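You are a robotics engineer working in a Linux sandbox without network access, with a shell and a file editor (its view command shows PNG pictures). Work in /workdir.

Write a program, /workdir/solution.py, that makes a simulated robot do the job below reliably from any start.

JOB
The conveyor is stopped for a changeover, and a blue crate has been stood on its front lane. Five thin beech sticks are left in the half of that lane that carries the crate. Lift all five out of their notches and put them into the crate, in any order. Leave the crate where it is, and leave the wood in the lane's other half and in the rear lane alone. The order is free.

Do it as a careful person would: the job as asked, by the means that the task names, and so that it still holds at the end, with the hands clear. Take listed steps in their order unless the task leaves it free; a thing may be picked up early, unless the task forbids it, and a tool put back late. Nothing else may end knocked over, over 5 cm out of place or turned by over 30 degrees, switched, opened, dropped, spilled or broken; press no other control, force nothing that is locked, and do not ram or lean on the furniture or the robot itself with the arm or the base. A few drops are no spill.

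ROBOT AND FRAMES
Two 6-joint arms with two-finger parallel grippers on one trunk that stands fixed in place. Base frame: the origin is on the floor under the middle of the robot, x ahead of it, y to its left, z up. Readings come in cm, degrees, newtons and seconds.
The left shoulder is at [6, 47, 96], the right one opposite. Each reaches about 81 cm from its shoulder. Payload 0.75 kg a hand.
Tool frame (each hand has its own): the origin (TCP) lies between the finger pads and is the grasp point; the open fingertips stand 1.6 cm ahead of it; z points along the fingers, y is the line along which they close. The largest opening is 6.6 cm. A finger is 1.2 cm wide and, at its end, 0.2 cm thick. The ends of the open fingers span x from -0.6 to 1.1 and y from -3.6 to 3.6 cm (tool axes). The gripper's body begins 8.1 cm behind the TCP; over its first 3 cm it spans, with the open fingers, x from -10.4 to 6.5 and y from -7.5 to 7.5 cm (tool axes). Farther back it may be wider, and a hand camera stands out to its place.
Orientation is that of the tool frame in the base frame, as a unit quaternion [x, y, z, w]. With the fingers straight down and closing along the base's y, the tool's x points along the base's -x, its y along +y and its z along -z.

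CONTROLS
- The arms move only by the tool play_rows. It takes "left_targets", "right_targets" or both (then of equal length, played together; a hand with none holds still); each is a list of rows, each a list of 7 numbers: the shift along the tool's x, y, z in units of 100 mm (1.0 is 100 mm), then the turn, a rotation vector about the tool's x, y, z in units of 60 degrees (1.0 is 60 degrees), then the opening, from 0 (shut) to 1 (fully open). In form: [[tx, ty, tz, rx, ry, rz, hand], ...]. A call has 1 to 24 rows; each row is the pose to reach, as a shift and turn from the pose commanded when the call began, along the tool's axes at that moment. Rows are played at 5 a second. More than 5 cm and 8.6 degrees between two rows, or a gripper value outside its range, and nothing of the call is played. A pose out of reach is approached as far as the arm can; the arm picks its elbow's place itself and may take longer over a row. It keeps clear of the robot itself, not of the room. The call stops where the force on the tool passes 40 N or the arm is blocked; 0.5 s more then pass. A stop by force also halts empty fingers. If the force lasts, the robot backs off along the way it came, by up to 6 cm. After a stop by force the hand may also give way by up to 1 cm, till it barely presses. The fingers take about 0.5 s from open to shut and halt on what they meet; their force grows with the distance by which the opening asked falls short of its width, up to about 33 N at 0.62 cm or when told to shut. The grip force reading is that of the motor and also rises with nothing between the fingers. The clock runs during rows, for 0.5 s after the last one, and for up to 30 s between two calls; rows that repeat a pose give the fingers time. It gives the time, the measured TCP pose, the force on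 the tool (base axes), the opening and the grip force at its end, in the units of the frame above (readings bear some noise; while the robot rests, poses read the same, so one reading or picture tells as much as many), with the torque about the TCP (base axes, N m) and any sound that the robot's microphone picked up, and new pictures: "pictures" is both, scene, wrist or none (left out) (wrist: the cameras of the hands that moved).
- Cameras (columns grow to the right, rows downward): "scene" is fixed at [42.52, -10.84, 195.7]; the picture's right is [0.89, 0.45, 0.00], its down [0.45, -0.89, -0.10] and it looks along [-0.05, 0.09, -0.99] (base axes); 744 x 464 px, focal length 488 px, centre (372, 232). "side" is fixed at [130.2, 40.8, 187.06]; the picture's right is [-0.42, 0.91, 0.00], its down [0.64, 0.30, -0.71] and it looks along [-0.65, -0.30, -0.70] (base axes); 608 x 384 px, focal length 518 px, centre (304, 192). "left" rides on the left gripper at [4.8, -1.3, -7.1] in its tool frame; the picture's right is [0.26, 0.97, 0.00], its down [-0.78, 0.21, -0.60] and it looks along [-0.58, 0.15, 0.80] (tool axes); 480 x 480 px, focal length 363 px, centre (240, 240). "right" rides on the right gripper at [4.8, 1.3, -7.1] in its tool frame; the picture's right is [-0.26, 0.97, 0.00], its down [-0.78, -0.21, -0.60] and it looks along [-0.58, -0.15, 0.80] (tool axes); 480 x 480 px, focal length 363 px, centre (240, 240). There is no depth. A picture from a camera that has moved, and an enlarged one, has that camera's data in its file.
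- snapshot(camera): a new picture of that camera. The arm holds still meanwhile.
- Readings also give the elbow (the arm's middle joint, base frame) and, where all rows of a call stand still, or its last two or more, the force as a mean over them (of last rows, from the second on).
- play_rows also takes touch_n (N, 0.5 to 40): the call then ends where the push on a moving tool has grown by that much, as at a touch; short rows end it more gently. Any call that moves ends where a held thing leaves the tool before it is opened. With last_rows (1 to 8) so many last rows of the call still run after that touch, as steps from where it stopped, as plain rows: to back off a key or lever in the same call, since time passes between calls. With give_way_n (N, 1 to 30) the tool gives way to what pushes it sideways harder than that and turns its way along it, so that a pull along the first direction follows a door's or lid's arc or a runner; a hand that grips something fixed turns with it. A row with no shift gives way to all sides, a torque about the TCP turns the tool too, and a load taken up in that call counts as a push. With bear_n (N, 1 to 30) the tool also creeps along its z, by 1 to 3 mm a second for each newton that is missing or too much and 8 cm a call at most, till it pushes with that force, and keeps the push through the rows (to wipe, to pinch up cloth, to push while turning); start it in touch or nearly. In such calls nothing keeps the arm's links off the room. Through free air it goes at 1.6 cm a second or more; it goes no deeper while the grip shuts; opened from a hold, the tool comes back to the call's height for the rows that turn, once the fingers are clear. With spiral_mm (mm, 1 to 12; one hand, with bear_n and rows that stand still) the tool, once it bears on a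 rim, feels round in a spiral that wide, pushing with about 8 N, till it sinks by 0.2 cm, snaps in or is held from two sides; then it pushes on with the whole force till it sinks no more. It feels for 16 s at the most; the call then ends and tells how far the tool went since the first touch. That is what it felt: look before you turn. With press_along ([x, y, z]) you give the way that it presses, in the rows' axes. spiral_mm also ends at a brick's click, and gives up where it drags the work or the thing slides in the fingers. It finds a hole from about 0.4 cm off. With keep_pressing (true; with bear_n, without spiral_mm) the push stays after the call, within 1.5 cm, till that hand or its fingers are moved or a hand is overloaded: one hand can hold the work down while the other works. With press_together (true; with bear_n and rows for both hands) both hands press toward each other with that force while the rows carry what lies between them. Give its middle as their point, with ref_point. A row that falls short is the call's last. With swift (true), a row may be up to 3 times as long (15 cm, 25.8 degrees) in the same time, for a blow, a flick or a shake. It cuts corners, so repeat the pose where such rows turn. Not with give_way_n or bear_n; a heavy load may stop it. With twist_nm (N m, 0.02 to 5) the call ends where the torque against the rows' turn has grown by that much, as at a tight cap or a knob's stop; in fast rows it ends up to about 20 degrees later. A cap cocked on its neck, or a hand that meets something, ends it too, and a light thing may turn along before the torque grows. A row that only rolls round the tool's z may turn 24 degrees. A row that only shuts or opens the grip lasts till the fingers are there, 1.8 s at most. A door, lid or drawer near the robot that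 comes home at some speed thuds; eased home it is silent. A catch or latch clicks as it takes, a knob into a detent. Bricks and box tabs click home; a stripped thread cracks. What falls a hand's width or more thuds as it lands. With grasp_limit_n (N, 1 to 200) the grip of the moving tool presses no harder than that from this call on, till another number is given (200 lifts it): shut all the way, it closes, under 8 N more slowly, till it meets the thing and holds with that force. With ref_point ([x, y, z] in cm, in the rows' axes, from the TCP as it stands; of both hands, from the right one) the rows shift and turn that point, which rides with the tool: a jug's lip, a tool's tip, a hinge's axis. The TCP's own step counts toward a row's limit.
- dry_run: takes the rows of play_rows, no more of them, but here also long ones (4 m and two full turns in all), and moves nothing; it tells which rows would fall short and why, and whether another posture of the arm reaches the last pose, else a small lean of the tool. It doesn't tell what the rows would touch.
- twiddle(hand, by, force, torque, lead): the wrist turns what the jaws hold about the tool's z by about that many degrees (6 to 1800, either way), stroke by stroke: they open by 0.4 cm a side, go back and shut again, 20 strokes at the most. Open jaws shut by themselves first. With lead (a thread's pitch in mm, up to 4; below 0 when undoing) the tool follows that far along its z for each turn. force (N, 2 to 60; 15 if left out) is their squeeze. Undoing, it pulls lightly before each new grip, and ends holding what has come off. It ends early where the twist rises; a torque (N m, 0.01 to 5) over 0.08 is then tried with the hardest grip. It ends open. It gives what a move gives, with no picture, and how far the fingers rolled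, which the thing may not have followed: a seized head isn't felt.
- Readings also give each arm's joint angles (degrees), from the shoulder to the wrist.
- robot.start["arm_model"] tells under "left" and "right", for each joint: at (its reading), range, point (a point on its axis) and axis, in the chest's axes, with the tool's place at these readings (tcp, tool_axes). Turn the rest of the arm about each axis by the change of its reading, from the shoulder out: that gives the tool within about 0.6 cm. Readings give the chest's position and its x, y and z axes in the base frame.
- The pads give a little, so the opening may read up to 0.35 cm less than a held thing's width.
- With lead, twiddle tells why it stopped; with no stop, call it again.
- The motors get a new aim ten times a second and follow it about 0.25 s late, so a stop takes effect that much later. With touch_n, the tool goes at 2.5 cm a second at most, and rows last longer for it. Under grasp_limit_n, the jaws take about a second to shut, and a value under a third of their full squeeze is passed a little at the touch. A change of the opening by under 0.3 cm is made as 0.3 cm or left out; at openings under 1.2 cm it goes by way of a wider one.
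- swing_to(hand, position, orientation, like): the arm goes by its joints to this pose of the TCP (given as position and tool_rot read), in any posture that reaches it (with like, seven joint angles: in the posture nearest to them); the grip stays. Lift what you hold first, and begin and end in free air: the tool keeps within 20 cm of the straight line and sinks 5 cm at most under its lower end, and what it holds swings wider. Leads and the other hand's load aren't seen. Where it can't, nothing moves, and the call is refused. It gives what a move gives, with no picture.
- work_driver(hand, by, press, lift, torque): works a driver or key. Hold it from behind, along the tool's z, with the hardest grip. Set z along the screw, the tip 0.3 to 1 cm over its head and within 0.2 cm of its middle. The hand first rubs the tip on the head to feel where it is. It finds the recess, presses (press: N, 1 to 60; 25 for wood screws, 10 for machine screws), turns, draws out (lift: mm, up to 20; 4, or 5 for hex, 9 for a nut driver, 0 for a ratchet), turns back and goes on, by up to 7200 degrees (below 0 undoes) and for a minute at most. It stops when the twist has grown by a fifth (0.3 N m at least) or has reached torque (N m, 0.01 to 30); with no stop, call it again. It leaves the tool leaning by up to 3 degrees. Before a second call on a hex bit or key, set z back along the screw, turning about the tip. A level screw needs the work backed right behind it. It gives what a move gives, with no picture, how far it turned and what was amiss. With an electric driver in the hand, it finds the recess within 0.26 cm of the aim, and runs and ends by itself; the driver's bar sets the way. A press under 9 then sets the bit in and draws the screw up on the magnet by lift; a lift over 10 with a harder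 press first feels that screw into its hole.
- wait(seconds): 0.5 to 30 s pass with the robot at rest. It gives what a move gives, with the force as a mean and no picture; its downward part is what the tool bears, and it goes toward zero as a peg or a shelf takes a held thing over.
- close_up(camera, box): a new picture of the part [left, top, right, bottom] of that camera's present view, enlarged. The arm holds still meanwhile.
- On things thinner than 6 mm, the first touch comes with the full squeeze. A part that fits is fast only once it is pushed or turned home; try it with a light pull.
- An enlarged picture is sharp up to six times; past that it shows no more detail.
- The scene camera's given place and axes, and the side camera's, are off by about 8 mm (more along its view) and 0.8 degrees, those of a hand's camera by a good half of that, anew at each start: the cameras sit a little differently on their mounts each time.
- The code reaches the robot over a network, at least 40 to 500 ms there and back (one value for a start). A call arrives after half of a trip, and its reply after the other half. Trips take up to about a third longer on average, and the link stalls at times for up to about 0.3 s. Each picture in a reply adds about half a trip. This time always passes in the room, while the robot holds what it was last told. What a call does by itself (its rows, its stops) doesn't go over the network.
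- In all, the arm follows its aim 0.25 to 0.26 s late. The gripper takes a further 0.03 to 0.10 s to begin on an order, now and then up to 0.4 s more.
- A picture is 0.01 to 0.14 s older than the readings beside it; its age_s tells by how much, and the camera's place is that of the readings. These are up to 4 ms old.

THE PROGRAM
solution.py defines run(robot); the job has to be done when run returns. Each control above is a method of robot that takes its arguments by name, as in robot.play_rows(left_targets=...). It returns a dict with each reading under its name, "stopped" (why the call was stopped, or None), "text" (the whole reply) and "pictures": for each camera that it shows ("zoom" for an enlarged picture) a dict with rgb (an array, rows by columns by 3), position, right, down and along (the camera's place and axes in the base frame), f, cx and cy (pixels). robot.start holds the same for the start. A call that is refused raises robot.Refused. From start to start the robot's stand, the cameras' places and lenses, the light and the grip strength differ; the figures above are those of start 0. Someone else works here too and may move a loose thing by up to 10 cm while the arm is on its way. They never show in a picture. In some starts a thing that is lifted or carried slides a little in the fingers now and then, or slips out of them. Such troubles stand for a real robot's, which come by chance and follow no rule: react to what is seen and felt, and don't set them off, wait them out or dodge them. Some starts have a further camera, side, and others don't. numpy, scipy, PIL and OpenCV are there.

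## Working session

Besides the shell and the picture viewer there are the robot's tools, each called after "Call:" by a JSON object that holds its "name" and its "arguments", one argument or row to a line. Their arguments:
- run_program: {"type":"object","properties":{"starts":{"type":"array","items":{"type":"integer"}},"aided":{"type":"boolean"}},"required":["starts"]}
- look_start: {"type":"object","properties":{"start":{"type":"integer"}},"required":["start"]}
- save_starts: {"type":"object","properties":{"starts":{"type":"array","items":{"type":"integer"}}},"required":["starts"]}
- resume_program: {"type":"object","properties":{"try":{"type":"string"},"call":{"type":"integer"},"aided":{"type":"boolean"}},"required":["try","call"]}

Start 0 reads:
time_s: 0.0
left_position: [26.51, 11.87, 114.18]
left_tool_rot: [0.001, 1.0, 0.005, -0.003]
left_force: [-0.8, -0.4, 0.0]
left_wrist_torque: [-0.02, 0.0, 0.05]
left_gripper_width: 6.6
left_finger_force: 0.0
left_joint angles: [59.8, 13.4, 0.0, 56.4, 0.0, 110.8, 59.6]
left_elbow: [12.4, 36.01, 123.81]
right_position: [28.21, -7.02, 114.06]
right_tool_rot: [0.0, 1.0, -0.006, -0.003]
right_force: [-0.2, -1.1, -0.2]
right_wrist_torque: [0.01, 0.02, 0.02]
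right_gripper_width: 6.6
right_finger_force: 0.0
right_joint angles: [60.9, 29.4, 0.0, 31.0, 0.0, 120.4, 60.9]
right_elbow: [15.69, -29.59, 119.18]
chest position: [0.0, 0.01, 96.01]
chest axes: [[1.0, 0.0, 0.0], [0.0, 1.0, 0.0], [0.0, 0.0, 1.0]]
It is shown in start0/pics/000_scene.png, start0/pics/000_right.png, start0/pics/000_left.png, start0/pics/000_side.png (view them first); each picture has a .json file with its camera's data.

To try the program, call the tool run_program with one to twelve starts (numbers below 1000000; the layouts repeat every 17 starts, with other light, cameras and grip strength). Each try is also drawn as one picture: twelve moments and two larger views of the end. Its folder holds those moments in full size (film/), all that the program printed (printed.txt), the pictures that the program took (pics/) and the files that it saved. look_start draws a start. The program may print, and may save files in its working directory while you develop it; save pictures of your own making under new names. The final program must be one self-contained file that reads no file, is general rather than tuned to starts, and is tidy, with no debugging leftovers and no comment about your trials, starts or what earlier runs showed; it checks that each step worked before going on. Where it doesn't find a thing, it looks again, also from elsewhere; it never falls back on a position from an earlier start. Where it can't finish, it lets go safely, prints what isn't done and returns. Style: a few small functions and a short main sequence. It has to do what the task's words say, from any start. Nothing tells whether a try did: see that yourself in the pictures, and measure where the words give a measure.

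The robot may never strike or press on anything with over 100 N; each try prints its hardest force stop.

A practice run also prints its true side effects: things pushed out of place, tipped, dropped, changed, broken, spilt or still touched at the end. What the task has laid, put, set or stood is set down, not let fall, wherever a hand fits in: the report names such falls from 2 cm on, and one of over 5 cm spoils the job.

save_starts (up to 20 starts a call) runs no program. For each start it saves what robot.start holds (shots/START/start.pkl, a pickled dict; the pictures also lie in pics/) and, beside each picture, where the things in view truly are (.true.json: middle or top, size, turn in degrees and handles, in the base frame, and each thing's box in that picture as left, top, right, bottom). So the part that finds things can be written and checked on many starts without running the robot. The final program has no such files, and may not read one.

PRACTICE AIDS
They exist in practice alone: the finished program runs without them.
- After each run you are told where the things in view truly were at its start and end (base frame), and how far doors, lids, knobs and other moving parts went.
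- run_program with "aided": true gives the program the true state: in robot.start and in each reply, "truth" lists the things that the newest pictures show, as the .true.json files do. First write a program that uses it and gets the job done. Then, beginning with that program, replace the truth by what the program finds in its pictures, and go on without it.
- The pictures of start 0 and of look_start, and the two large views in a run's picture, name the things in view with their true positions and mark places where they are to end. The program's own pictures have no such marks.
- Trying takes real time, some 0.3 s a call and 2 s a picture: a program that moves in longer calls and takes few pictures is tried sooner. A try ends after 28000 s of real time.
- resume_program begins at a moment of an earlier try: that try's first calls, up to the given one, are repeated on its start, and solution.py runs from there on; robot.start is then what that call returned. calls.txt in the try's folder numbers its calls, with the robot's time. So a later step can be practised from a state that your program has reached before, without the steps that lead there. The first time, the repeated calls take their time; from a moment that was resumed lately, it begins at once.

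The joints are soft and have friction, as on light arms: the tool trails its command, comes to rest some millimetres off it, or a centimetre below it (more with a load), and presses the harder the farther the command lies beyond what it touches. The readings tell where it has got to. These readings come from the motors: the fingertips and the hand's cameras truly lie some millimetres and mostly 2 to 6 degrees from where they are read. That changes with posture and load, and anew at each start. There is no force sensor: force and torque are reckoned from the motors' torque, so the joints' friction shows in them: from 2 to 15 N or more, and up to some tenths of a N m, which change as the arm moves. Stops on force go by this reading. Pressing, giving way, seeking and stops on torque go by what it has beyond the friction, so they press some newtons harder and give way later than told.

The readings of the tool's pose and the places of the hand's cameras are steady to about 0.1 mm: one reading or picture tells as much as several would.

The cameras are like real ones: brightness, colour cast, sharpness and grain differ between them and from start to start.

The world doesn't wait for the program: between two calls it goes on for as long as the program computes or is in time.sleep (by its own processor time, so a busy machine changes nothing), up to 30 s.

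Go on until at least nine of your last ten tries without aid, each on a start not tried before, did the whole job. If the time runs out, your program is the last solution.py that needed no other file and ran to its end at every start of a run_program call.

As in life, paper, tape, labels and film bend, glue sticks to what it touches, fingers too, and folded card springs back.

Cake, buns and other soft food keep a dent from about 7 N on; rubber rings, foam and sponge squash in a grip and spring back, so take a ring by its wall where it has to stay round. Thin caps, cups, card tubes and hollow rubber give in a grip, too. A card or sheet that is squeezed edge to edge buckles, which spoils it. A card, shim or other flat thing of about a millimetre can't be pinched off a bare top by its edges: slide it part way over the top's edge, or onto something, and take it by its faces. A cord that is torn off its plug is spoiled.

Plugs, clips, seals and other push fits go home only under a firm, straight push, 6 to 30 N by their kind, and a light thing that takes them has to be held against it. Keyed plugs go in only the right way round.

```bash
cd /workdir; ls -laR . | head -50; for f in start0/pics/*.json; do echo $f; cat $f; echo; done; nproc; free -g; python3 -V; pip list 2>/dev/null | head -50
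```

```text
.:
total 16
drwxr-xr-x  4 agent agent 4096 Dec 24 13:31 .
drwxr-xr-x 22 root  root  4096 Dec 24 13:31 ..
drwxr-xr-x  2 agent agent 4096 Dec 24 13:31 pics
drwxr-xr-x  3 agent agent 4096 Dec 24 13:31 start0

./pics:
total 8
drwxr-xr-x 2 agent agent 4096 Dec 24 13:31 .
drwxr-xr-x 4 agent agent 4096 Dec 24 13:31 ..

./start0:
total 12
drwxr-xr-x 3 agent agent 4096 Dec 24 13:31 .
drwxr-xr-x 4 agent agent 4096 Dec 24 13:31 ..
drwxr-xr-x 2 agent agent 4096 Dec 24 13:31 pics

./start0/pics:
total 1656
drwxr-xr-x 2 agent agent   4096 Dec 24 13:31 .
drwxr-xr-x 3 agent agent   4096 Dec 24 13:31 ..
-rw-r--r-- 1 agent agent    193 Jan  1  1970 000_left.json
-rw-r--r-- 1 agent agent 309472 Jan  1  1970 000_left.png
-rw-r--r-- 1 agent agent    195 Jan  1  1970 000_right.json
-rw-r--r-- 1 agent agent 384219 Jan  1  1970 000_right.png
-rw-r--r-- 1 agent agent    193 Jan  1  1970 000_scene.json
-rw-r--r-- 1 agent agent 587035 Jan  1  1970 000_scene.png
-rw-r--r-- 1 agent agent    194 Jan  1  1970 000_side.json
-rw-r--r-- 1 agent agent 382278 Jan  1  1970 000_side.png
start0/pics/000_left.json
{"position": [21.66, 10.44, 121.32], "right": [-0.2552, 0.9668, 0.0107], "down": [0.778, 0.1988, 0.596], "along": [0.5741, 0.1604, -0.8029], "f": 363.0, "cx": 240.0, "cy": 240.0, "age_s": 0.05}
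start0/pics/000_right.json
{"position": [23.53, -5.68, 121.11], "right": [0.2546, 0.9669, -0.0134], "down": [0.7792, -0.197, 0.595], "along": [0.5726, -0.162, -0.8036], "f": 363.0, "cx": 240.0, "cy": 240.0, "age_s": 0.049}
start0/pics/000_scene.json
{"position": [42.52, -10.84, 195.7], "right": [0.8915, 0.4531, 0.0], "down": [0.4508, -0.887, -0.0996], "along": [-0.0451, 0.0888, -0.995], "f": 487.6, "cx": 372.0, "cy": 232.0, "age_s": 0.051}
start0/pics/000_side.json
{"position": [130.2, 40.8, 187.06], "right": [-0.4219, 0.9066, 0.0], "down": [0.635, 0.2955, -0.7138], "along": [-0.6471, -0.3011, -0.7004], "f": 518.1, "cx": 304.0, "cy": 192.0, "age_s": 0.033}
2
               total        used        free      shared  buff/cache   available
Mem:               3           0           3           0           0           3
Swap:              0           0           0
Python 3.13.15
```

View /workdir/start0/pics/000_scene.png

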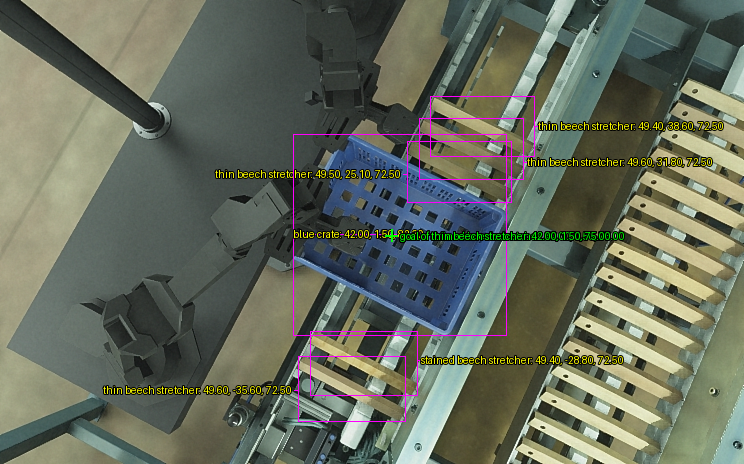

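View /workdir/start0/pics/000_side.png

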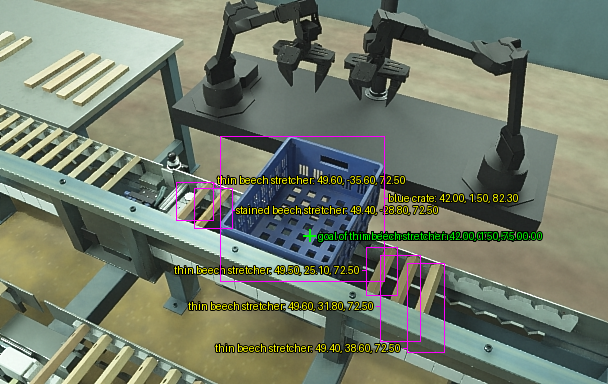

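View /workdir/start0/pics/000_left.png

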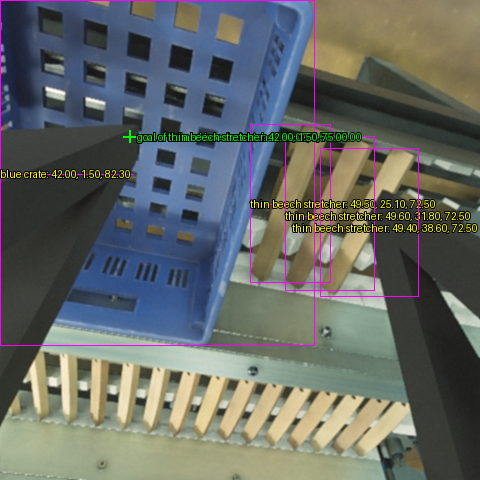

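View /workdir/start0/pics/000_right.png

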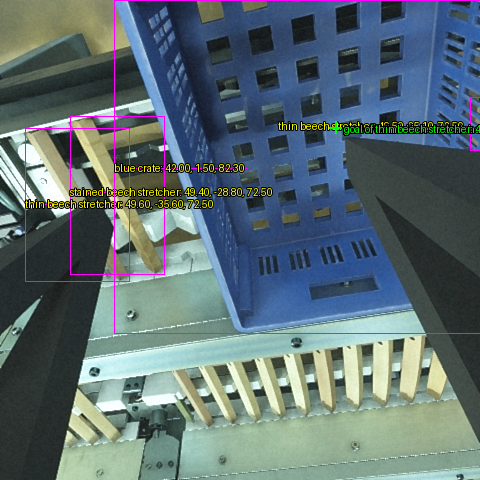

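Call:
{"name": "save_starts", "arguments": {
  "starts": [0,1,2,3,4,5,6,7,8,9,10,11,12,13,14,15,16]
}}

```text
shots/0: start.pkl, pics/000_scene.true.json, pics/000_right.true.json, pics/000_left.true.json, pics/000_side.true.json
shots/1: start.pkl, pics/000_scene.true.json, pics/000_right.true.json, pics/000_left.true.json, pics/000_side.true.json
shots/2: start.pkl, pics/000_scene.true.json, pics/000_right.true.json, pics/000_left.true.json, pics/000_side.true.json
shots/3: start.pkl, pics/000_scene.true.json, pics/000_right.true.json, pics/000_left.true.json, pics/000_side.true.json
shots/4: start.pkl, pics/000_scene.true.json, pics/000_right.true.json, pics/000_left.true.json, pics/000_side.true.json
shots/5: start.pkl, pics/000_scene.true.json, pics/000_right.true.json, pics/000_left.true.json, pics/000_side.true.json
shots/6: start.pkl, pics/000_scene.true.json, pics/000_right.true.json, pics/000_left.true.json, pics/000_side.true.json
shots/7: start.pkl, pics/000_scene.true.json, pics/000_right.true.json, pics/000_left.true.json, pics/000_side.true.json
shots/8: start.pkl, pics/000_scene.true.json, pics/000_right.true.json, pics/000_left.true.json, pics/000_side.true.json
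shots/9: start.pkl, pics/000_scene.true.json, pics/000_right.true.json, pics/000_left.true.json, pics/000_side.true.json
shots/10: start.pkl, pics/000_scene.true.json, pics/000_right.true.json, pics/000_left.true.json, pics/000_side.true.json
shots/11: start.pkl, pics/000_scene.true.json, pics/000_right.true.json, pics/000_left.true.json, pics/000_side.true.json
shots/12: start.pkl, pics/000_scene.true.json, pics/000_right.true.json, pics/000_left.true.json, pics/000_side.true.json
shots/13: start.pkl, pics/000_scene.true.json, pics/000_right.true.json, pics/000_left.true.json, pics/000_side.true.json
shots/14: start.pkl, pics/000_scene.true.json, pics/000_right.true.json, pics/000_left.true.json, pics/000_side.true.json
shots/15: start.pkl, pics/000_scene.true.json, pics/000_right.true.json, pics/000_left.true.json, pics/000_side.true.json
shots/16: start.pkl, pics/000_scene.true.json, pics/000_right.true.json, pics/000_left.true.json, pics/000_side.true.json
```

```bash
cd /workdir; ls -R shots/0; cat shots/0/pics/000_scene.true.json; echo; python3 -c "
import pickle,numpy as np
d=pickle.load(open('shots/0/start.pkl','rb'))
for k,v in d.items():
    if k=='pictures':
        for c,p in v.items(): print(c,{a:(b if a!='rgb' else b.shape) for a,b in p.items()})
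    else: print(k,repr(v))
"
python3 -c "import numpy,scipy,cv2,PIL;print(numpy.__version__,scipy.__version__,cv2.__version__,PIL.__version__)"; python3 -c "import matplotlib; print(matplotlib.__version__)"; which gcc g++
```

```text
shots/0:
pics
start.pkl

shots/0/pics:
000_left.json
000_left.png
000_left.true.json
000_right.json
000_right.png
000_right.true.json
000_scene.json
000_scene.png
000_scene.true.json
000_side.json
000_side.png
000_side.true.json
{"time_s": 0.0, "things": [{"name": "thin beech stretcher", "centre": [49.5, 25.1, 72.5], "size": [28.0, 3.2, 1.9], "yaw": 0.0, "tilt": 45, "foot_top_z": [70.7, 74.3], "box": [407, 141, 511, 202]}, {"name": "good crate", "top": [42.0, 1.5, 75.0], "size": [36.2, 26.2], "yaw": 0.0}, {"name": "thin beech stretcher", "centre": [49.6, 31.8, 72.5], "size": [28.0, 3.2, 1.9], "yaw": 0.0, "tilt": 45, "foot_top_z": [70.7, 74.3], "box": [419, 118, 523, 179]}, {"name": "thin beech stretcher", "centre": [49.4, 38.6, 72.5], "size": [28.0, 3.2, 1.9], "yaw": 0.0, "tilt": 45, "foot_top_z": [70.7, 74.3], "box": [430, 96, 534, 156]}, {"name": "stained beech stretcher", "centre": [49.4, -28.8, 72.5], "size": [28.0, 3.2, 1.9], "yaw": 0.0, "tilt": 45, "foot_top_z": [70.7, 74.3], "box": [310, 331, 417, 395]}, {"name": "thin beech stretcher", "centre": [49.6, -35.6, 72.5], "size": [28.0, 3.2, 1.9], "yaw": 0.0, "tilt": 45, "foot_top_z": [70.7, 74.3], "box": [298, 356, 405, 421]}, {"name": "blue crate", "centre": [42.0, 1.5, 82.3], "size": [40.0, 30.0, 17.0], "yaw": 0.0, "tilt": 0, "foot_top_z": [73.8, 90.8], "handles": [[22.5, 1.5, 89.3], [61.5, 1.5, 89.3]], "box": [293, 134, 506, 335]}]}
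stopped None
text 'time_s: 0.0\nleft_position: [26.51, 11.87, 114.18]\nleft_tool_rot: [0.001, 1.0, 0.005, -0.003]\nleft_force: [-0.8, -0.4, 0.0]\nleft_wrist_torque: [-0.02, 0.0, 0.05]\nleft_gripper_width: 6.6\nleft_finger_force: 0.0\nleft_joint angles: [59.8, 13.4, 0.0, 56.4, 0.0, 110.8, 59.6]\nleft_elbow: [12.4, 36.01, 123.81]\nright_position: [28.21, -7.02, 114.06]\nright_tool_rot: [0.0, 1.0, -0.006, -0.003]\nright_force: [-0.2, -1.1, -0.2]\nright_wrist_torque: [0.01, 0.02, 0.02]\nright_gripper_width: 6.6\nright_finger_force: 0.0\nright_joint angles: [60.9, 29.4, 0.0, 31.0, 0.0, 120.4, 60.9]\nright_elbow: [15.69, -29.59, 119.18]\nchest position: [0.0, 0.01, 96.01]\nchest axes: [[1.0, 0.0, 0.0], [0.0, 1.0, 0.0], [0.0, 0.0, 1.0]]'
time_s 0.0
left_position [26.51, 11.87, 114.18]
left_tool_rot [0.001, 1.0, 0.005, -0.003]
left_force [-0.8, -0.4, 0.0]
left_wrist_torque [-0.02, 0.0, 0.05]
left_gripper_width 6.6
left_finger_force 0.0
left_joint angles [59.8, 13.4, 0.0, 56.4, 0.0, 110.8, 59.6]
left_elbow [12.4, 36.01, 123.81]
right_position [28.21, -7.02, 114.06]
right_tool_rot [0.0, 1.0, -0.006, -0.003]
right_force [-0.2, -1.1, -0.2]
right_wrist_torque [0.01, 0.02, 0.02]
right_gripper_width 6.6
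right_finger_force 0.0
right_joint angles [60.9, 29.4, 0.0, 31.0, 0.0, 120.4, 60.9]
right_elbow [15.69, -29.59, 119.18]
chest position [0.0, 0.01, 96.01]
chest axes [[1.0, 0.0, 0.0], [0.0, 1.0, 0.0], [0.0, 0.0, 1.0]]
scene {'position': array([ 42.52, -10.84, 195.7 ]), 'right': array([0.8915, 0.4531, 0.    ]), 'down': array([ 0.4508, -0.887 , -0.0996]), 'along': array([-0.0451,  0.0888, -0.995 ]), 'f': 487.6, 'cx': 372.0, 'cy': 232.0, 'age_s': 0.051, 'rgb': (464, 744, 3)}
right {'position': array([ 23.53,  -5.68, 121.11]), 'right': array([ 0.2546,  0.9669, -0.0134]), 'down': array([ 0.7792, -0.197 ,  0.595 ]), 'along': array([ 0.5726, -0.162 , -0.8036]), 'f': 363.0, 'cx': 240.0, 'cy': 240.0, 'age_s': 0.049, 'rgb': (480, 480, 3)}
left {'position': array([ 21.66,  10.44, 121.32]), 'right': array([-0.2552,  0.9668,  0.0107]), 'down': array([0.778 , 0.1988, 0.596 ]), 'along': array([ 0.5741,  0.1604, -0.8029]), 'f': 363.0, 'cx': 240.0, 'cy': 240.0, 'age_s': 0.05, 'rgb': (480, 480, 3)}
side {'position': array([130.2 ,  40.8 , 187.06]), 'right': array([-0.4219,  0.9066,  0.    ]), 'down': array([ 0.635 ,  0.2955, -0.7138]), 'along': array([-0.6471, -0.3011, -0.7004]), 'f': 518.1, 'cx': 304.0, 'cy': 192.0, 'age_s': 0.033, 'rgb': (384, 608, 3)}
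arm_model {'left': {'at': [59.77, 13.4, 0.0, 56.45, -0.05, 110.83, 59.59], 'range': [[-175.0, 175.0], [-104.0, 70.0], [0.0, 0.0], [2.0, 178.0], [-175.0, 175.0], [-105.0, 126.0], [-175.0, 175.0]], 'point': [[6.0, 47.0, -4.8], [6.0, 47.0, 0.0], [6.0, 47.0, 0.0], [12.42, 35.99, 27.8], [21.87, 19.76, 34.69], [26.6, 11.65, 38.14], [26.54, 11.76, 27.66]], 'axis': [[0.0, 0.0, -1.0], [0.864, 0.5035, 0.0], [0.0, 0.0, 0.0], [0.864, 0.5035, 0.0], [-0.4727, 0.8111, -0.3445], [0.8639, 0.5037, 0.0008], [0.0053, -0.0107, 0.9999]], 'slides': [False, False, False, False, False, False, False], 'tcp': [26.5, 11.87, 18.16], 'tool_axes': [[-1.0, 0.002, 0.0046], [0.002, 0.9999, 0.0106], [-0.0045, 0.0106, -0.9999]]}, 'right': {'at': [60.94, 29.43, 0.0, 30.95, 0.03, 120.4, 60.89], 'range': [[-175.0, 175.0], [-104.0, 70.0], [0.0, 0.0], [2.0, 178.0], [-175.0, 175.0], [-105.0, 126.0], [-175.0, 175.0]], 'point': [[6.0, -47.0, -4.81], [6.0, -47.0, 0.0], [6.0, -47.0, 0.0], [15.68, -29.58, 23.2], [24.12, -14.38, 33.09], [28.34, -6.78, 38.03], [28.27, -6.9, 27.55]], 'axis': [[0.0, 0.0, 1.0], [-0.8742, 0.4857, 0.0], [0.0, 0.0, 0.0], [-0.8742, 0.4857, 0.0], [0.4222, 0.7599, 0.4942], [-0.8743, 0.4854, 0.0005], [-0.0071, -0.0117, -0.9999]], 'slides': [False, False, False, False, False, False, False], 'tcp': [28.21, -7.02, 18.06], 'tool_axes': [[-1.0, -0.0004, 0.0063], [-0.0005, 0.9999, -0.0117], [-0.0063, -0.0117, -0.9999]]}}
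2.3.5 1.16.1 4.12.0 12.3.0Traceback (most recent call last):
  File "<string>", line 1, in <module>
    import matplotlib; print(matplotlib.__version__)
    ^^^^^^^^^^^^^^^^^
ModuleNotFoundError: No module named 'matplotlib'
which: no gcc in (/usr/local/sbin:/usr/local/bin:/usr/sbin:/usr/bin:/sbin:/bin)
which: no g++ in (/usr/local/sbin:/usr/local/bin:/usr/sbin:/usr/bin:/sbin:/bin)
```

```bash
cd /workdir; python3 -c "
import pickle,json,os,numpy as np
for s in range(17):
    d=pickle.load(open(f'shots/{s}/start.pkl','rb'))
    p=d['pictures']['scene']
    print('==',s,list(d['pictures']),p['position'],p['along'],p['f'],p['rgb'].shape,d['left_position'],d['right_position'],d['chest position'])
    seen={}
    for c in ['scene','side','left','right']:
        f=f'shots/{s}/pics/000_{c}.true.json'
        if not os.path.exists(f): continue
        t=json.load(open(f))
        if c=='scene':
            for o in (t if isinstance(t,list) else t['things']): print('   ',{k:v for k,v in o.items() if k!='box'})
"
```

```text
== 0 ['scene', 'right', 'left', 'side'] [ 42.52 -10.84 195.7 ] [-0.0451  0.0888 -0.995 ] 487.6 (464, 744, 3) [26.51, 11.87, 114.18] [28.21, -7.02, 114.06] [0.0, 0.01, 96.01]
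    {'name': 'thin beech stretcher', 'centre': [49.5, 25.1, 72.5], 'size': [28.0, 3.2, 1.9], 'yaw': 0.0, 'tilt': 45, 'foot_top_z': [70.7, 74.3]}
    {'name': 'good crate', 'top': [42.0, 1.5, 75.0], 'size': [36.2, 26.2], 'yaw': 0.0}
    {'name': 'thin beech stretcher', 'centre': [49.6, 31.8, 72.5], 'size': [28.0, 3.2, 1.9], 'yaw': 0.0, 'tilt': 45, 'foot_top_z': [70.7, 74.3]}
    {'name': 'thin beech stretcher', 'centre': [49.4, 38.6, 72.5], 'size': [28.0, 3.2, 1.9], 'yaw': 0.0, 'tilt': 45, 'foot_top_z': [70.7, 74.3]}
    {'name': 'stained beech stretcher', 'centre': [49.4, -28.8, 72.5], 'size': [28.0, 3.2, 1.9], 'yaw': 0.0, 'tilt': 45, 'foot_top_z': [70.7, 74.3]}
    {'name': 'thin beech stretcher', 'centre': [49.6, -35.6, 72.5], 'size': [28.0, 3.2, 1.9], 'yaw': 0.0, 'tilt': 45, 'foot_top_z': [70.7, 74.3]}
    {'name': 'blue crate', 'centre': [42.0, 1.5, 82.3], 'size': [40.0, 30.0, 17.0], 'yaw': 0.0, 'tilt': 0, 'foot_top_z': [73.8, 90.8], 'handles': [[22.5, 1.5, 89.3], [61.5, 1.5, 89.3]]}
== 1 ['scene', 'right', 'left', 'side'] [ 60.92 -15.19 194.86] [-0.1348  0.0827 -0.9874] 525.4 (464, 744, 3) [26.61, 11.57, 114.18] [27.04, -10.55, 114.15] [-0.02, 0.01, 96.01]
    {'name': 'thin beech stretcher', 'centre': [54.5, 20.1, 72.5], 'size': [28.0, 3.2, 1.9], 'yaw': 0.0, 'tilt': 45, 'foot_top_z': [70.7, 74.3]}
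    {'name': 'good crate', 'top': [47.0, -3.5, 75.0], 'size': [36.2, 26.2], 'yaw': 0.0}
    {'name': 'thin beech stretcher', 'centre': [54.6, 26.8, 72.5], 'size': [28.0, 3.2, 1.9], 'yaw': 0.0, 'tilt': 45, 'foot_top_z': [70.7, 74.3]}
    {'name': 'thin beech stretcher', 'centre': [54.5, 33.5, 72.5], 'size': [28.0, 3.2, 1.9], 'yaw': 0.0, 'tilt': 45, 'foot_top_z': [70.7, 74.3]}
    {'name': 'stained beech stretcher', 'centre': [54.4, -33.9, 72.5], 'size': [28.0, 3.2, 1.9], 'yaw': 0.0, 'tilt': 45, 'foot_top_z': [70.7, 74.3]}
    {'name': 'thin beech stretcher', 'centre': [54.5, -40.6, 72.5], 'size': [28.0, 3.2, 1.9], 'yaw': 0.0, 'tilt': 45, 'foot_top_z': [70.7, 74.3]}
    {'name': 'blue crate', 'centre': [47.0, -3.5, 82.3], 'size': [40.0, 30.0, 17.0], 'yaw': 0.0, 'tilt': 0, 'foot_top_z': [73.8, 90.8], 'handles': [[27.5, -3.5, 89.3], [66.5, -3.5, 89.3]]}
== 2 ['scene', 'right', 'left', 'side'] [ 50.41  37.18 189.39] [-0.0787 -0.3127 -0.9466] 493.5 (464, 744, 3) [30.22, 18.57, 114.15] [28.21, -6.76, 114.1] [0.0, 0.0, 96.02]
    {'name': 'thin beech stretcher', 'centre': [54.5, 25.1, 72.5], 'size': [28.0, 3.2, 1.9], 'yaw': 0.0, 'tilt': 45, 'foot_top_z': [70.7, 74.3]}
    {'name': 'good crate', 'top': [47.0, 1.5, 75.0], 'size': [36.2, 26.2], 'yaw': 0.0}
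    {'name': 'thin beech stretcher', 'centre': [54.6, 31.8, 72.5], 'size': [28.0, 3.2, 1.9], 'yaw': 0.0, 'tilt': 45, 'foot_top_z': [70.7, 74.3]}
    {'name': 'thin beech stretcher', 'centre': [54.4, 38.6, 72.5], 'size': [28.0, 3.2, 1.9], 'yaw': 0.0, 'tilt': 45, 'foot_top_z': [70.7, 74.3]}
    {'name': 'stained beech stretcher', 'centre': [54.4, -28.8, 72.5], 'size': [28.0, 3.2, 1.9], 'yaw': 0.0, 'tilt': 45, 'foot_top_z': [70.7, 74.3]}
    {'name': 'thin beech stretcher', 'centre': [54.6, -35.6, 72.5], 'size': [28.0, 3.2, 1.9], 'yaw': 0.0, 'tilt': 45, 'foot_top_z': [70.7, 74.3]}
    {'name': 'blue crate', 'centre': [47.0, 1.5, 82.3], 'size': [40.0, 30.0, 17.0], 'yaw': 0.0, 'tilt': 0, 'foot_top_z': [73.8, 90.8], 'handles': [[27.5, 1.5, 89.3], [66.5, 1.5, 89.3]]}
== 3 ['scene', 'right', 'left', 'side'] [ 54.29  -1.7  195.02] [-0.1684  0.0305 -0.9853] 607.6 (464, 744, 3) [26.57, 11.8, 114.11] [27.1, -10.38, 114.19] [0.01, -0.0, 96.0]
    {'name': 'thin beech stretcher', 'centre': [49.5, 25.1, 72.5], 'size': [28.0, 3.2, 1.9], 'yaw': 0.0, 'tilt': 45, 'foot_top_z': [70.7, 74.3]}
    {'name': 'good crate', 'top': [42.0, 1.5, 75.0], 'size': [36.2, 26.2], 'yaw': 0.0}
    {'name': 'thin beech stretcher', 'centre': [49.6, 31.8, 72.5], 'size': [28.0, 3.2, 1.9], 'yaw': 0.0, 'tilt': 45, 'foot_top_z': [70.7, 74.3]}
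    {'name': 'thin beech stretcher', 'centre': [49.5, 38.5, 72.5], 'size': [28.0, 3.2, 1.9], 'yaw': 0.0, 'tilt': 45, 'foot_top_z': [70.7, 74.3]}
    {'name': 'stained beech stretcher', 'centre': [49.4, -28.9, 72.5], 'size': [28.0, 3.2, 1.9], 'yaw': 0.0, 'tilt': 45, 'foot_top_z': [70.7, 74.3]}
    {'name': 'thin beech stretcher', 'centre': [49.6, -35.6, 72.5], 'size': [28.0, 3.2, 1.9], 'yaw': 0.0, 'tilt': 45, 'foot_top_z': [70.7, 74.3]}
    {'name': 'blue crate', 'centre': [42.0, 1.5, 82.3], 'size': [40.0, 30.0, 17.0], 'yaw': 0.0, 'tilt': 0, 'foot_top_z': [73.8, 90.8], 'handles': [[22.5, 1.5, 89.3], [61.5, 1.5, 89.3]]}
== 4 ['scene', 'right', 'left', 'side'] [ 62.4  -29.26 191.77] [-0.148   0.1944 -0.9697] 486.2 (464, 744, 3) [26.61, 11.65, 114.18] [26.89, -10.85, 114.1] [-0.01, -0.01, 95.99]
    {'name': 'thin beech stretcher', 'centre': [54.5, 20.1, 72.5], 'size': [28.0, 3.2, 1.9], 'yaw': 0.0, 'tilt': 45, 'foot_top_z': [70.7, 74.3]}
    {'name': 'good crate', 'top': [47.0, -3.5, 75.0], 'size': [36.2, 26.2], 'yaw': 0.0}
    {'name': 'thin beech stretcher', 'centre': [54.6, 26.8, 72.5], 'size': [28.0, 3.2, 1.9], 'yaw': 0.0, 'tilt': 45, 'foot_top_z': [70.7, 74.3]}
    {'name': 'thin beech stretcher', 'centre': [54.4, 33.6, 72.5], 'size': [28.0, 3.2, 1.9], 'yaw': 0.0, 'tilt': 45, 'foot_top_z': [70.7, 74.3]}
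    {'name': 'stained beech stretcher', 'centre': [54.4, -33.8, 72.5], 'size': [28.0, 3.2, 1.9], 'yaw': 0.0, 'tilt': 45, 'foot_top_z': [70.7, 74.3]}
    {'name': 'thin beech stretcher', 'centre': [54.6, -40.6, 72.5], 'size': [28.0, 3.2, 1.9], 'yaw': 0.0, 'tilt': 45, 'foot_top_z': [70.7, 74.3]}
    {'name': 'blue crate', 'centre': [47.0, -3.5, 82.3], 'size': [40.0, 30.0, 17.0], 'yaw': 0.0, 'tilt': 0, 'foot_top_z': [73.8, 90.8], 'handles': [[27.5, -3.5, 89.3], [66.5, -3.5, 89.3]]}
== 5 ['scene', 'right', 'left', 'side'] [ 56.94  -7.56 195.46] [-0.0955  0.05   -0.9942] 545.0 (464, 744, 3) [25.8, 13.32, 114.09] [28.22, -6.77, 114.06] [-0.01, -0.0, 96.01]
    {'name': 'thin beech stretcher', 'centre': [54.5, 25.1, 72.5], 'size': [28.0, 3.2, 1.9], 'yaw': 0.0, 'tilt': 45, 'foot_top_z': [70.7, 74.3]}
    {'name': 'good crate', 'top': [47.0, 1.5, 75.0], 'size': [36.2, 26.2], 'yaw': 0.0}
    {'name': 'thin beech stretcher', 'centre': [54.6, 31.8, 72.5], 'size': [28.0, 3.2, 1.9], 'yaw': 0.0, 'tilt': 45, 'foot_top_z': [70.7, 74.3]}
    {'name': 'thin beech stretcher', 'centre': [54.4, 38.6, 72.5], 'size': [28.0, 3.2, 1.9], 'yaw': 0.0, 'tilt': 45, 'foot_top_z': [70.7, 74.3]}
    {'name': 'stained beech stretcher', 'centre': [54.4, -28.8, 72.5], 'size': [28.0, 3.2, 1.9], 'yaw': 0.0, 'tilt': 45, 'foot_top_z': [70.7, 74.3]}
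    {'name': 'thin beech stretcher', 'centre': [54.6, -35.6, 72.5], 'size': [28.0, 3.2, 1.9], 'yaw': 0.0, 'tilt': 45, 'foot_top_z': [70.7, 74.3]}
    {'name': 'blue crate', 'centre': [47.0, 1.5, 82.3], 'size': [40.0, 30.0, 17.0], 'yaw': 0.0, 'tilt': 0, 'foot_top_z': [73.8, 90.8], 'handles': [[27.5, 1.5, 89.3], [66.5, 1.5, 89.3]]}
== 6 ['scene', 'right', 'left', 'side'] [ 57.37 -27.51 190.53] [-0.1502  0.2112 -0.9658] 494.9 (464, 744, 3) [29.66, 19.45, 114.15] [27.38, -9.77, 114.08] [-0.01, 0.01, 95.99]
    {'name': 'thin beech stretcher', 'centre': [49.5, 25.1, 72.5], 'size': [28.0, 3.2, 1.9], 'yaw': 0.0, 'tilt': 45, 'foot_top_z': [70.7, 74.3]}
    {'name': 'good crate', 'top': [42.0, 1.5, 75.0], 'size': [36.2, 26.2], 'yaw': 0.0}
    {'name': 'thin beech stretcher', 'centre': [49.6, 31.8, 72.5], 'size': [28.0, 3.2, 1.9], 'yaw': 0.0, 'tilt': 45, 'foot_top_z': [70.7, 74.3]}
    {'name': 'thin beech stretcher', 'centre': [49.5, 38.5, 72.5], 'size': [28.0, 3.2, 1.9], 'yaw': 0.0, 'tilt': 45, 'foot_top_z': [70.7, 74.3]}
    {'name': 'stained beech stretcher', 'centre': [49.4, -28.9, 72.5], 'size': [28.0, 3.2, 1.9], 'yaw': 0.0, 'tilt': 45, 'foot_top_z': [70.7, 74.3]}
    {'name': 'thin beech stretcher', 'centre': [49.6, -35.6, 72.5], 'size': [28.0, 3.2, 1.9], 'yaw': 0.0, 'tilt': 45, 'foot_top_z': [70.7, 74.3]}
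    {'name': 'blue crate', 'centre': [42.0, 1.5, 82.3], 'size': [40.0, 30.0, 17.0], 'yaw': 0.0, 'tilt': 0, 'foot_top_z': [73.8, 90.8], 'handles': [[22.5, 1.5, 89.3], [61.5, 1.5, 89.3]]}
== 7 ['scene', 'right', 'left', 'side'] [ 58.66 -35.61 190.37] [-0.1191  0.2515 -0.9605] 481.7 (464, 744, 3) [26.09, 12.77, 114.16] [27.22, -10.12, 114.13] [0.01, -0.0, 96.0]
    {'name': 'thin beech stretcher', 'centre': [54.5, 20.1, 72.5], 'size': [28.0, 3.2, 1.9], 'yaw': 0.0, 'tilt': 45, 'foot_top_z': [70.7, 74.3]}
    {'name': 'good crate', 'top': [47.0, -3.5, 75.0], 'size': [36.2, 26.2], 'yaw': 0.0}
    {'name': 'thin beech stretcher', 'centre': [54.6, 26.8, 72.5], 'size': [28.0, 3.2, 1.9], 'yaw': 0.0, 'tilt': 45, 'foot_top_z': [70.7, 74.3]}
    {'name': 'thin beech stretcher', 'centre': [54.5, 33.5, 72.5], 'size': [28.0, 3.2, 1.9], 'yaw': 0.0, 'tilt': 45, 'foot_top_z': [70.7, 74.3]}
    {'name': 'stained beech stretcher', 'centre': [54.4, -33.9, 72.5], 'size': [28.0, 3.2, 1.9], 'yaw': 0.0, 'tilt': 45, 'foot_top_z': [70.7, 74.3]}
    {'name': 'thin beech stretcher', 'centre': [54.5, -40.6, 72.5], 'size': [28.0, 3.2, 1.9], 'yaw': 0.0, 'tilt': 45, 'foot_top_z': [70.7, 74.3]}
    {'name': 'blue crate', 'centre': [47.0, -3.5, 82.3], 'size': [40.0, 30.0, 17.0], 'yaw': 0.0, 'tilt': 0, 'foot_top_z': [73.8, 90.8], 'handles': [[27.5, -3.5, 89.3], [66.5, -3.5, 89.3]]}
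== 8 ['scene', 'right', 'left', 'side'] [ 49.52  -5.2  196.26] [-0.0199  0.0289 -0.9994] 531.9 (464, 744, 3) [29.79, 19.21, 117.15] [27.28, -9.98, 114.11] [0.01, -0.02, 96.01]
    {'name': 'thin beech stretcher', 'centre': [54.5, 25.1, 72.5], 'size': [28.0, 3.2, 1.9], 'yaw': 0.0, 'tilt': 45, 'foot_top_z': [70.7, 74.3]}
    {'name': 'good crate', 'top': [47.0, 1.5, 75.0], 'size': [36.2, 26.2], 'yaw': 0.0}
    {'name': 'thin beech stretcher', 'centre': [54.6, 31.8, 72.5], 'size': [28.0, 3.2, 1.9], 'yaw': 0.0, 'tilt': 45, 'foot_top_z': [70.7, 74.3]}
    {'name': 'thin beech stretcher', 'centre': [54.5, 38.5, 72.5], 'size': [28.0, 3.2, 1.9], 'yaw': 0.0, 'tilt': 45, 'foot_top_z': [70.7, 74.3]}
    {'name': 'stained beech stretcher', 'centre': [54.4, -28.9, 72.5], 'size': [28.0, 3.2, 1.9], 'yaw': 0.0, 'tilt': 45, 'foot_top_z': [70.7, 74.3]}
    {'name': 'thin beech stretcher', 'centre': [54.6, -35.6, 72.5], 'size': [28.0, 3.2, 1.9], 'yaw': 0.0, 'tilt': 45, 'foot_top_z': [70.7, 74.3]}
    {'name': 'blue crate', 'centre': [47.0, 1.5, 82.3], 'size': [40.0, 30.0, 17.0], 'yaw': 0.0, 'tilt': 0, 'foot_top_z': [73.8, 90.8], 'handles': [[27.5, 1.5, 89.3], [66.5, 1.5, 89.3]]}
== 9 ['scene', 'right', 'left', 'side'] [ 54.44 -12.47 194.46] [-0.1194  0.0851 -0.9892] 545.0 (464, 744, 3) [25.53, 13.85, 116.43] [28.27, -6.71, 114.07] [-0.02, -0.01, 95.97]
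    {'name': 'thin beech stretcher', 'centre': [49.5, 25.1, 72.5], 'size': [28.0, 3.2, 1.9], 'yaw': 0.0, 'tilt': 45, 'foot_top_z': [70.7, 74.3]}
    {'name': 'good crate', 'top': [42.0, 1.5, 75.0], 'size': [36.2, 26.2], 'yaw': 0.0}
    {'name': 'thin beech stretcher', 'centre': [49.6, 31.8, 72.5], 'size': [28.0, 3.2, 1.9], 'yaw': 0.0, 'tilt': 45, 'foot_top_z': [70.7, 74.3]}
    {'name': 'thin beech stretcher', 'centre': [49.4, 38.6, 72.5], 'size': [28.0, 3.2, 1.9], 'yaw': 0.0, 'tilt': 45, 'foot_top_z': [70.7, 74.3]}
    {'name': 'stained beech stretcher', 'centre': [49.4, -28.8, 72.5], 'size': [28.0, 3.2, 1.9], 'yaw': 0.0, 'tilt': 45, 'foot_top_z': [70.7, 74.3]}
    {'name': 'thin beech stretcher', 'centre': [49.6, -35.6, 72.5], 'size': [28.0, 3.2, 1.9], 'yaw': 0.0, 'tilt': 45, 'foot_top_z': [70.7, 74.3]}
    {'name': 'blue crate', 'centre': [42.0, 1.5, 82.3], 'size': [40.0, 30.0, 17.0], 'yaw': 0.0, 'tilt': 0, 'foot_top_z': [73.8, 90.8], 'handles': [[22.5, 1.5, 89.3], [61.5, 1.5, 89.3]]}
== 10 ['scene', 'right', 'left', 'side'] [ 62.32   3.65 195.07] [-0.1743 -0.0694 -0.9822] 561.3 (464, 744, 3) [26.79, 11.14, 114.03] [27.6, -9.05, 114.11] [0.0, -0.01, 96.0]
    {'name': 'thin beech stretcher', 'centre': [54.5, 20.1, 72.5], 'size': [28.0, 3.2, 1.9], 'yaw': 0.0, 'tilt': 45, 'foot_top_z': [70.7, 74.3]}
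    {'name': 'good crate', 'top': [47.0, -3.5, 75.0], 'size': [36.2, 26.2], 'yaw': 0.0}
    {'name': 'thin beech stretcher', 'centre': [54.6, 26.8, 72.5], 'size': [28.0, 3.2, 1.9], 'yaw': 0.0, 'tilt': 45, 'foot_top_z': [70.7, 74.3]}
    {'name': 'thin beech stretcher', 'centre': [54.4, 33.6, 72.5], 'size': [28.0, 3.2, 1.9], 'yaw': 0.0, 'tilt': 45, 'foot_top_z': [70.7, 74.3]}
    {'name': 'stained beech stretcher', 'centre': [54.4, -33.8, 72.5], 'size': [28.0, 3.2, 1.9], 'yaw': 0.0, 'tilt': 45, 'foot_top_z': [70.7, 74.3]}
    {'name': 'thin beech stretcher', 'centre': [54.6, -40.6, 72.5], 'size': [28.0, 3.2, 1.9], 'yaw': 0.0, 'tilt': 45, 'foot_top_z': [70.7, 74.3]}
    {'name': 'blue crate', 'centre': [47.0, -3.5, 82.3], 'size': [40.0, 30.0, 17.0], 'yaw': 0.0, 'tilt': 0, 'foot_top_z': [73.8, 90.8], 'handles': [[27.5, -3.5, 89.3], [66.5, -3.5, 89.3]]}
== 11 ['scene', 'right', 'left', 'side'] [ 57.27 -32.72 192.26] [-0.0843  0.2306 -0.9694] 480.5 (464, 744, 3) [26.14, 12.65, 114.13] [25.94, -12.95, 114.14] [0.02, 0.01, 95.99]
    {'name': 'thin beech stretcher', 'centre': [59.5, 20.1, 72.5], 'size': [28.0, 3.2, 1.9], 'yaw': 0.0, 'tilt': 45, 'foot_top_z': [70.7, 74.3]}
    {'name': 'good crate', 'top': [52.0, -3.5, 75.0], 'size': [36.2, 26.2], 'yaw': 0.0}
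    {'name': 'thin beech stretcher', 'centre': [59.6, 26.8, 72.5], 'size': [28.0, 3.2, 1.9], 'yaw': 0.0, 'tilt': 45, 'foot_top_z': [70.7, 74.3]}
    {'name': 'thin beech stretcher', 'centre': [59.4, 33.6, 72.5], 'size': [28.0, 3.2, 1.9], 'yaw': 0.0, 'tilt': 45, 'foot_top_z': [70.7, 74.3]}
    {'name': 'stained beech stretcher', 'centre': [59.4, -33.8, 72.5], 'size': [28.0, 3.2, 1.9], 'yaw': 0.0, 'tilt': 45, 'foot_top_z': [70.7, 74.3]}
    {'name': 'thin beech stretcher', 'centre': [59.6, -40.6, 72.5], 'size': [28.0, 3.2, 1.9], 'yaw': 0.0, 'tilt': 45, 'foot_top_z': [70.7, 74.3]}
    {'name': 'blue crate', 'centre': [52.0, -3.5, 82.3], 'size': [40.0, 30.0, 17.0], 'yaw': 0.0, 'tilt': 0, 'foot_top_z': [73.8, 90.8], 'handles': [[32.5, -3.5, 89.3], [71.5, -3.5, 89.3]]}
== 12 ['scene', 'right', 'left', 'side'] [ 58.89 -30.33 192.05] [-0.1196  0.2071 -0.971 ] 482.2 (464, 744, 3) [26.51, 11.8, 114.16] [26.82, -11.03, 114.13] [-0.02, -0.0, 96.0]
    {'name': 'thin beech stretcher', 'centre': [54.5, 20.1, 72.5], 'size': [28.0, 3.2, 1.9], 'yaw': 0.0, 'tilt': 45, 'foot_top_z': [70.7, 74.3]}
    {'name': 'good crate', 'top': [47.0, -3.5, 75.0], 'size': [36.2, 26.2], 'yaw': 0.0}
    {'name': 'thin beech stretcher', 'centre': [54.6, 26.8, 72.5], 'size': [28.0, 3.2, 1.9], 'yaw': 0.0, 'tilt': 45, 'foot_top_z': [70.7, 74.3]}
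    {'name': 'thin beech stretcher', 'centre': [54.4, 33.6, 72.5], 'size': [28.0, 3.2, 1.9], 'yaw': 0.0, 'tilt': 45, 'foot_top_z': [70.7, 74.3]}
    {'name': 'stained beech stretcher', 'centre': [54.4, -33.8, 72.5], 'size': [28.0, 3.2, 1.9], 'yaw': 0.0, 'tilt': 45, 'foot_top_z': [70.7, 74.3]}
    {'name': 'thin beech stretcher', 'centre': [54.6, -40.6, 72.5], 'size': [28.0, 3.2, 1.9], 'yaw': 0.0, 'tilt': 45, 'foot_top_z': [70.7, 74.3]}
    {'name': 'blue crate', 'centre': [47.0, -3.5, 82.3], 'size': [40.0, 30.0, 17.0], 'yaw': 0.0, 'tilt': 0, 'foot_top_z': [73.8, 90.8], 'handles': [[27.5, -3.5, 89.3], [66.5, -3.5, 89.3]]}
== 13 ['scene', 'right', 'left', 'side'] [ 63.81  35.25 188.38] [-0.1621 -0.285  -0.9447] 489.6 (464, 744, 3) [26.13, 12.59, 114.1] [28.34, -6.25, 114.04] [-0.01, 0.01, 96.01]
    {'name': 'thin beech stretcher', 'centre': [54.5, 25.1, 72.5], 'size': [28.0, 3.2, 1.9], 'yaw': 0.0, 'tilt': 45, 'foot_top_z': [70.7, 74.3]}
    {'name': 'good crate', 'top': [47.0, 1.5, 75.0], 'size': [36.2, 26.2], 'yaw': 0.0}
    {'name': 'thin beech stretcher', 'centre': [54.6, 31.8, 72.5], 'size': [28.0, 3.2, 1.9], 'yaw': 0.0, 'tilt': 45, 'foot_top_z': [70.7, 74.3]}
    {'name': 'thin beech stretcher', 'centre': [54.4, 38.6, 72.5], 'size': [28.0, 3.2, 1.9], 'yaw': 0.0, 'tilt': 45, 'foot_top_z': [70.7, 74.3]}
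    {'name': 'stained beech stretcher', 'centre': [54.4, -28.8, 72.5], 'size': [28.0, 3.2, 1.9], 'yaw': 0.0, 'tilt': 45, 'foot_top_z': [70.7, 74.3]}
    {'name': 'thin beech stretcher', 'centre': [54.6, -35.6, 72.5], 'size': [28.0, 3.2, 1.9], 'yaw': 0.0, 'tilt': 45, 'foot_top_z': [70.7, 74.3]}
    {'name': 'blue crate', 'centre': [47.0, 1.5, 82.3], 'size': [40.0, 30.0, 17.0], 'yaw': 0.0, 'tilt': 0, 'foot_top_z': [73.8, 90.8], 'handles': [[27.5, 1.5, 89.3], [66.5, 1.5, 89.3]]}
== 14 ['scene', 'right', 'left', 'side'] [ 64.49  -1.39 194.6 ] [-0.2245  0.0317 -0.974 ] 596.6 (464, 744, 3) [29.29, 20.0, 114.19] [26.93, -10.83, 114.07] [-0.0, 0.01, 96.01]
    {'name': 'thin beech stretcher', 'centre': [54.5, 25.1, 72.5], 'size': [28.0, 3.2, 1.9], 'yaw': 0.0, 'tilt': 45, 'foot_top_z': [70.7, 74.3]}
    {'name': 'good crate', 'top': [47.0, 1.5, 75.0], 'size': [36.2, 26.2], 'yaw': 0.0}
    {'name': 'thin beech stretcher', 'centre': [54.6, 31.8, 72.5], 'size': [28.0, 3.2, 1.9], 'yaw': 0.0, 'tilt': 45, 'foot_top_z': [70.7, 74.3]}
    {'name': 'thin beech stretcher', 'centre': [54.4, 38.6, 72.5], 'size': [28.0, 3.2, 1.9], 'yaw': 0.0, 'tilt': 45, 'foot_top_z': [70.7, 74.3]}
    {'name': 'stained beech stretcher', 'centre': [54.4, -28.8, 72.5], 'size': [28.0, 3.2, 1.9], 'yaw': 0.0, 'tilt': 45, 'foot_top_z': [70.7, 74.3]}
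    {'name': 'thin beech stretcher', 'centre': [54.6, -35.6, 72.5], 'size': [28.0, 3.2, 1.9], 'yaw': 0.0, 'tilt': 45, 'foot_top_z': [70.7, 74.3]}
    {'name': 'blue crate', 'centre': [47.0, 1.5, 82.3], 'size': [40.0, 30.0, 17.0], 'yaw': 0.0, 'tilt': 0, 'foot_top_z': [73.8, 90.8], 'handles': [[27.5, 1.5, 89.3], [66.5, 1.5, 89.3]]}
== 15 ['scene', 'right', 'left', 'side'] [ 35.44  35.14 189.78] [ 0.0726 -0.3045 -0.9498] 509.3 (464, 744, 3) [30.1, 18.78, 116.96] [26.97, -10.73, 114.09] [-0.02, -0.01, 96.01]
    {'name': 'thin beech stretcher', 'centre': [54.5, 25.1, 72.5], 'size': [28.0, 3.2, 1.9], 'yaw': 0.0, 'tilt': 45, 'foot_top_z': [70.7, 74.3]}
    {'name': 'good crate', 'top': [47.0, 1.5, 75.0], 'size': [36.2, 26.2], 'yaw': 0.0}
    {'name': 'thin beech stretcher', 'centre': [54.6, 31.8, 72.5], 'size': [28.0, 3.2, 1.9], 'yaw': 0.0, 'tilt': 45, 'foot_top_z': [70.7, 74.3]}
    {'name': 'thin beech stretcher', 'centre': [54.4, 38.6, 72.5], 'size': [28.0, 3.2, 1.9], 'yaw': 0.0, 'tilt': 45, 'foot_top_z': [70.7, 74.3]}
    {'name': 'stained beech stretcher', 'centre': [54.4, -28.8, 72.5], 'size': [28.0, 3.2, 1.9], 'yaw': 0.0, 'tilt': 45, 'foot_top_z': [70.7, 74.3]}
    {'name': 'thin beech stretcher', 'centre': [54.6, -35.6, 72.5], 'size': [28.0, 3.2, 1.9], 'yaw': 0.0, 'tilt': 45, 'foot_top_z': [70.7, 74.3]}
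    {'name': 'blue crate', 'centre': [47.0, 1.5, 82.3], 'size': [40.0, 30.0, 17.0], 'yaw': 0.0, 'tilt': 0, 'foot_top_z': [73.8, 90.8], 'handles': [[27.5, 1.5, 89.3], [66.5, 1.5, 89.3]]}
== 16 ['scene', 'right', 'left', 'side'] [ 53.99  14.49 195.23] [-0.0772 -0.1246 -0.9892] 492.8 (464, 744, 3) [26.63, 11.52, 114.11] [27.64, -8.76, 114.12] [0.01, 0.01, 96.0]
    {'name': 'thin beech stretcher', 'centre': [54.5, 25.1, 72.5], 'size': [28.0, 3.2, 1.9], 'yaw': 0.0, 'tilt': 45, 'foot_top_z': [70.7, 74.3]}
    {'name': 'good crate', 'top': [47.0, 1.5, 75.0], 'size': [36.2, 26.2], 'yaw': 0.0}
    {'name': 'thin beech stretcher', 'centre': [54.6, 31.8, 72.5], 'size': [28.0, 3.2, 1.9], 'yaw': 0.0, 'tilt': 45, 'foot_top_z': [70.7, 74.3]}
    {'name': 'thin beech stretcher', 'centre': [54.4, 38.6, 72.5], 'size': [28.0, 3.2, 1.9], 'yaw': 0.0, 'tilt': 45, 'foot_top_z': [70.7, 74.3]}
    {'name': 'stained beech stretcher', 'centre': [54.4, -28.8, 72.5], 'size': [28.0, 3.2, 1.9], 'yaw': 0.0, 'tilt': 45, 'foot_top_z': [70.7, 74.3]}
    {'name': 'thin beech stretcher', 'centre': [54.6, -35.6, 72.5], 'size': [28.0, 3.2, 1.9], 'yaw': 0.0, 'tilt': 45, 'foot_top_z': [70.7, 74.3]}
    {'name': 'blue crate', 'centre': [47.0, 1.5, 82.3], 'size': [40.0, 30.0, 17.0], 'yaw': 0.0, 'tilt': 0, 'foot_top_z': [73.8, 90.8], 'handles': [[27.5, 1.5, 89.3], [66.5, 1.5, 89.3]]}
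```

```bash
cd /workdir; mkdir -p v; python3 -c "
from PIL import Image
ims=[Image.open(f'shots/{s}/pics/000_scene.png') for s in range(17)]
W,H=744,464
for k,idx in enumerate([range(0,6),range(6,12),range(12,17)]):
    M=Image.new('RGB',(W*2,H*3))
    for j,i in enumerate(idx): M.paste(ims[i],((j%2)*W,(j//2)*H))
    M.save(f'v/scenes{k}.png')
Image.open('shots/0/pics/000_scene.png').resize((1488,928),Image.LANCZOS).save('v/s0.png')
Image.open('shots/0/pics/000_side.png').resize((1520,960),Image.LANCZOS).save('v/side0.png')
"
```

```text
(no output)
```

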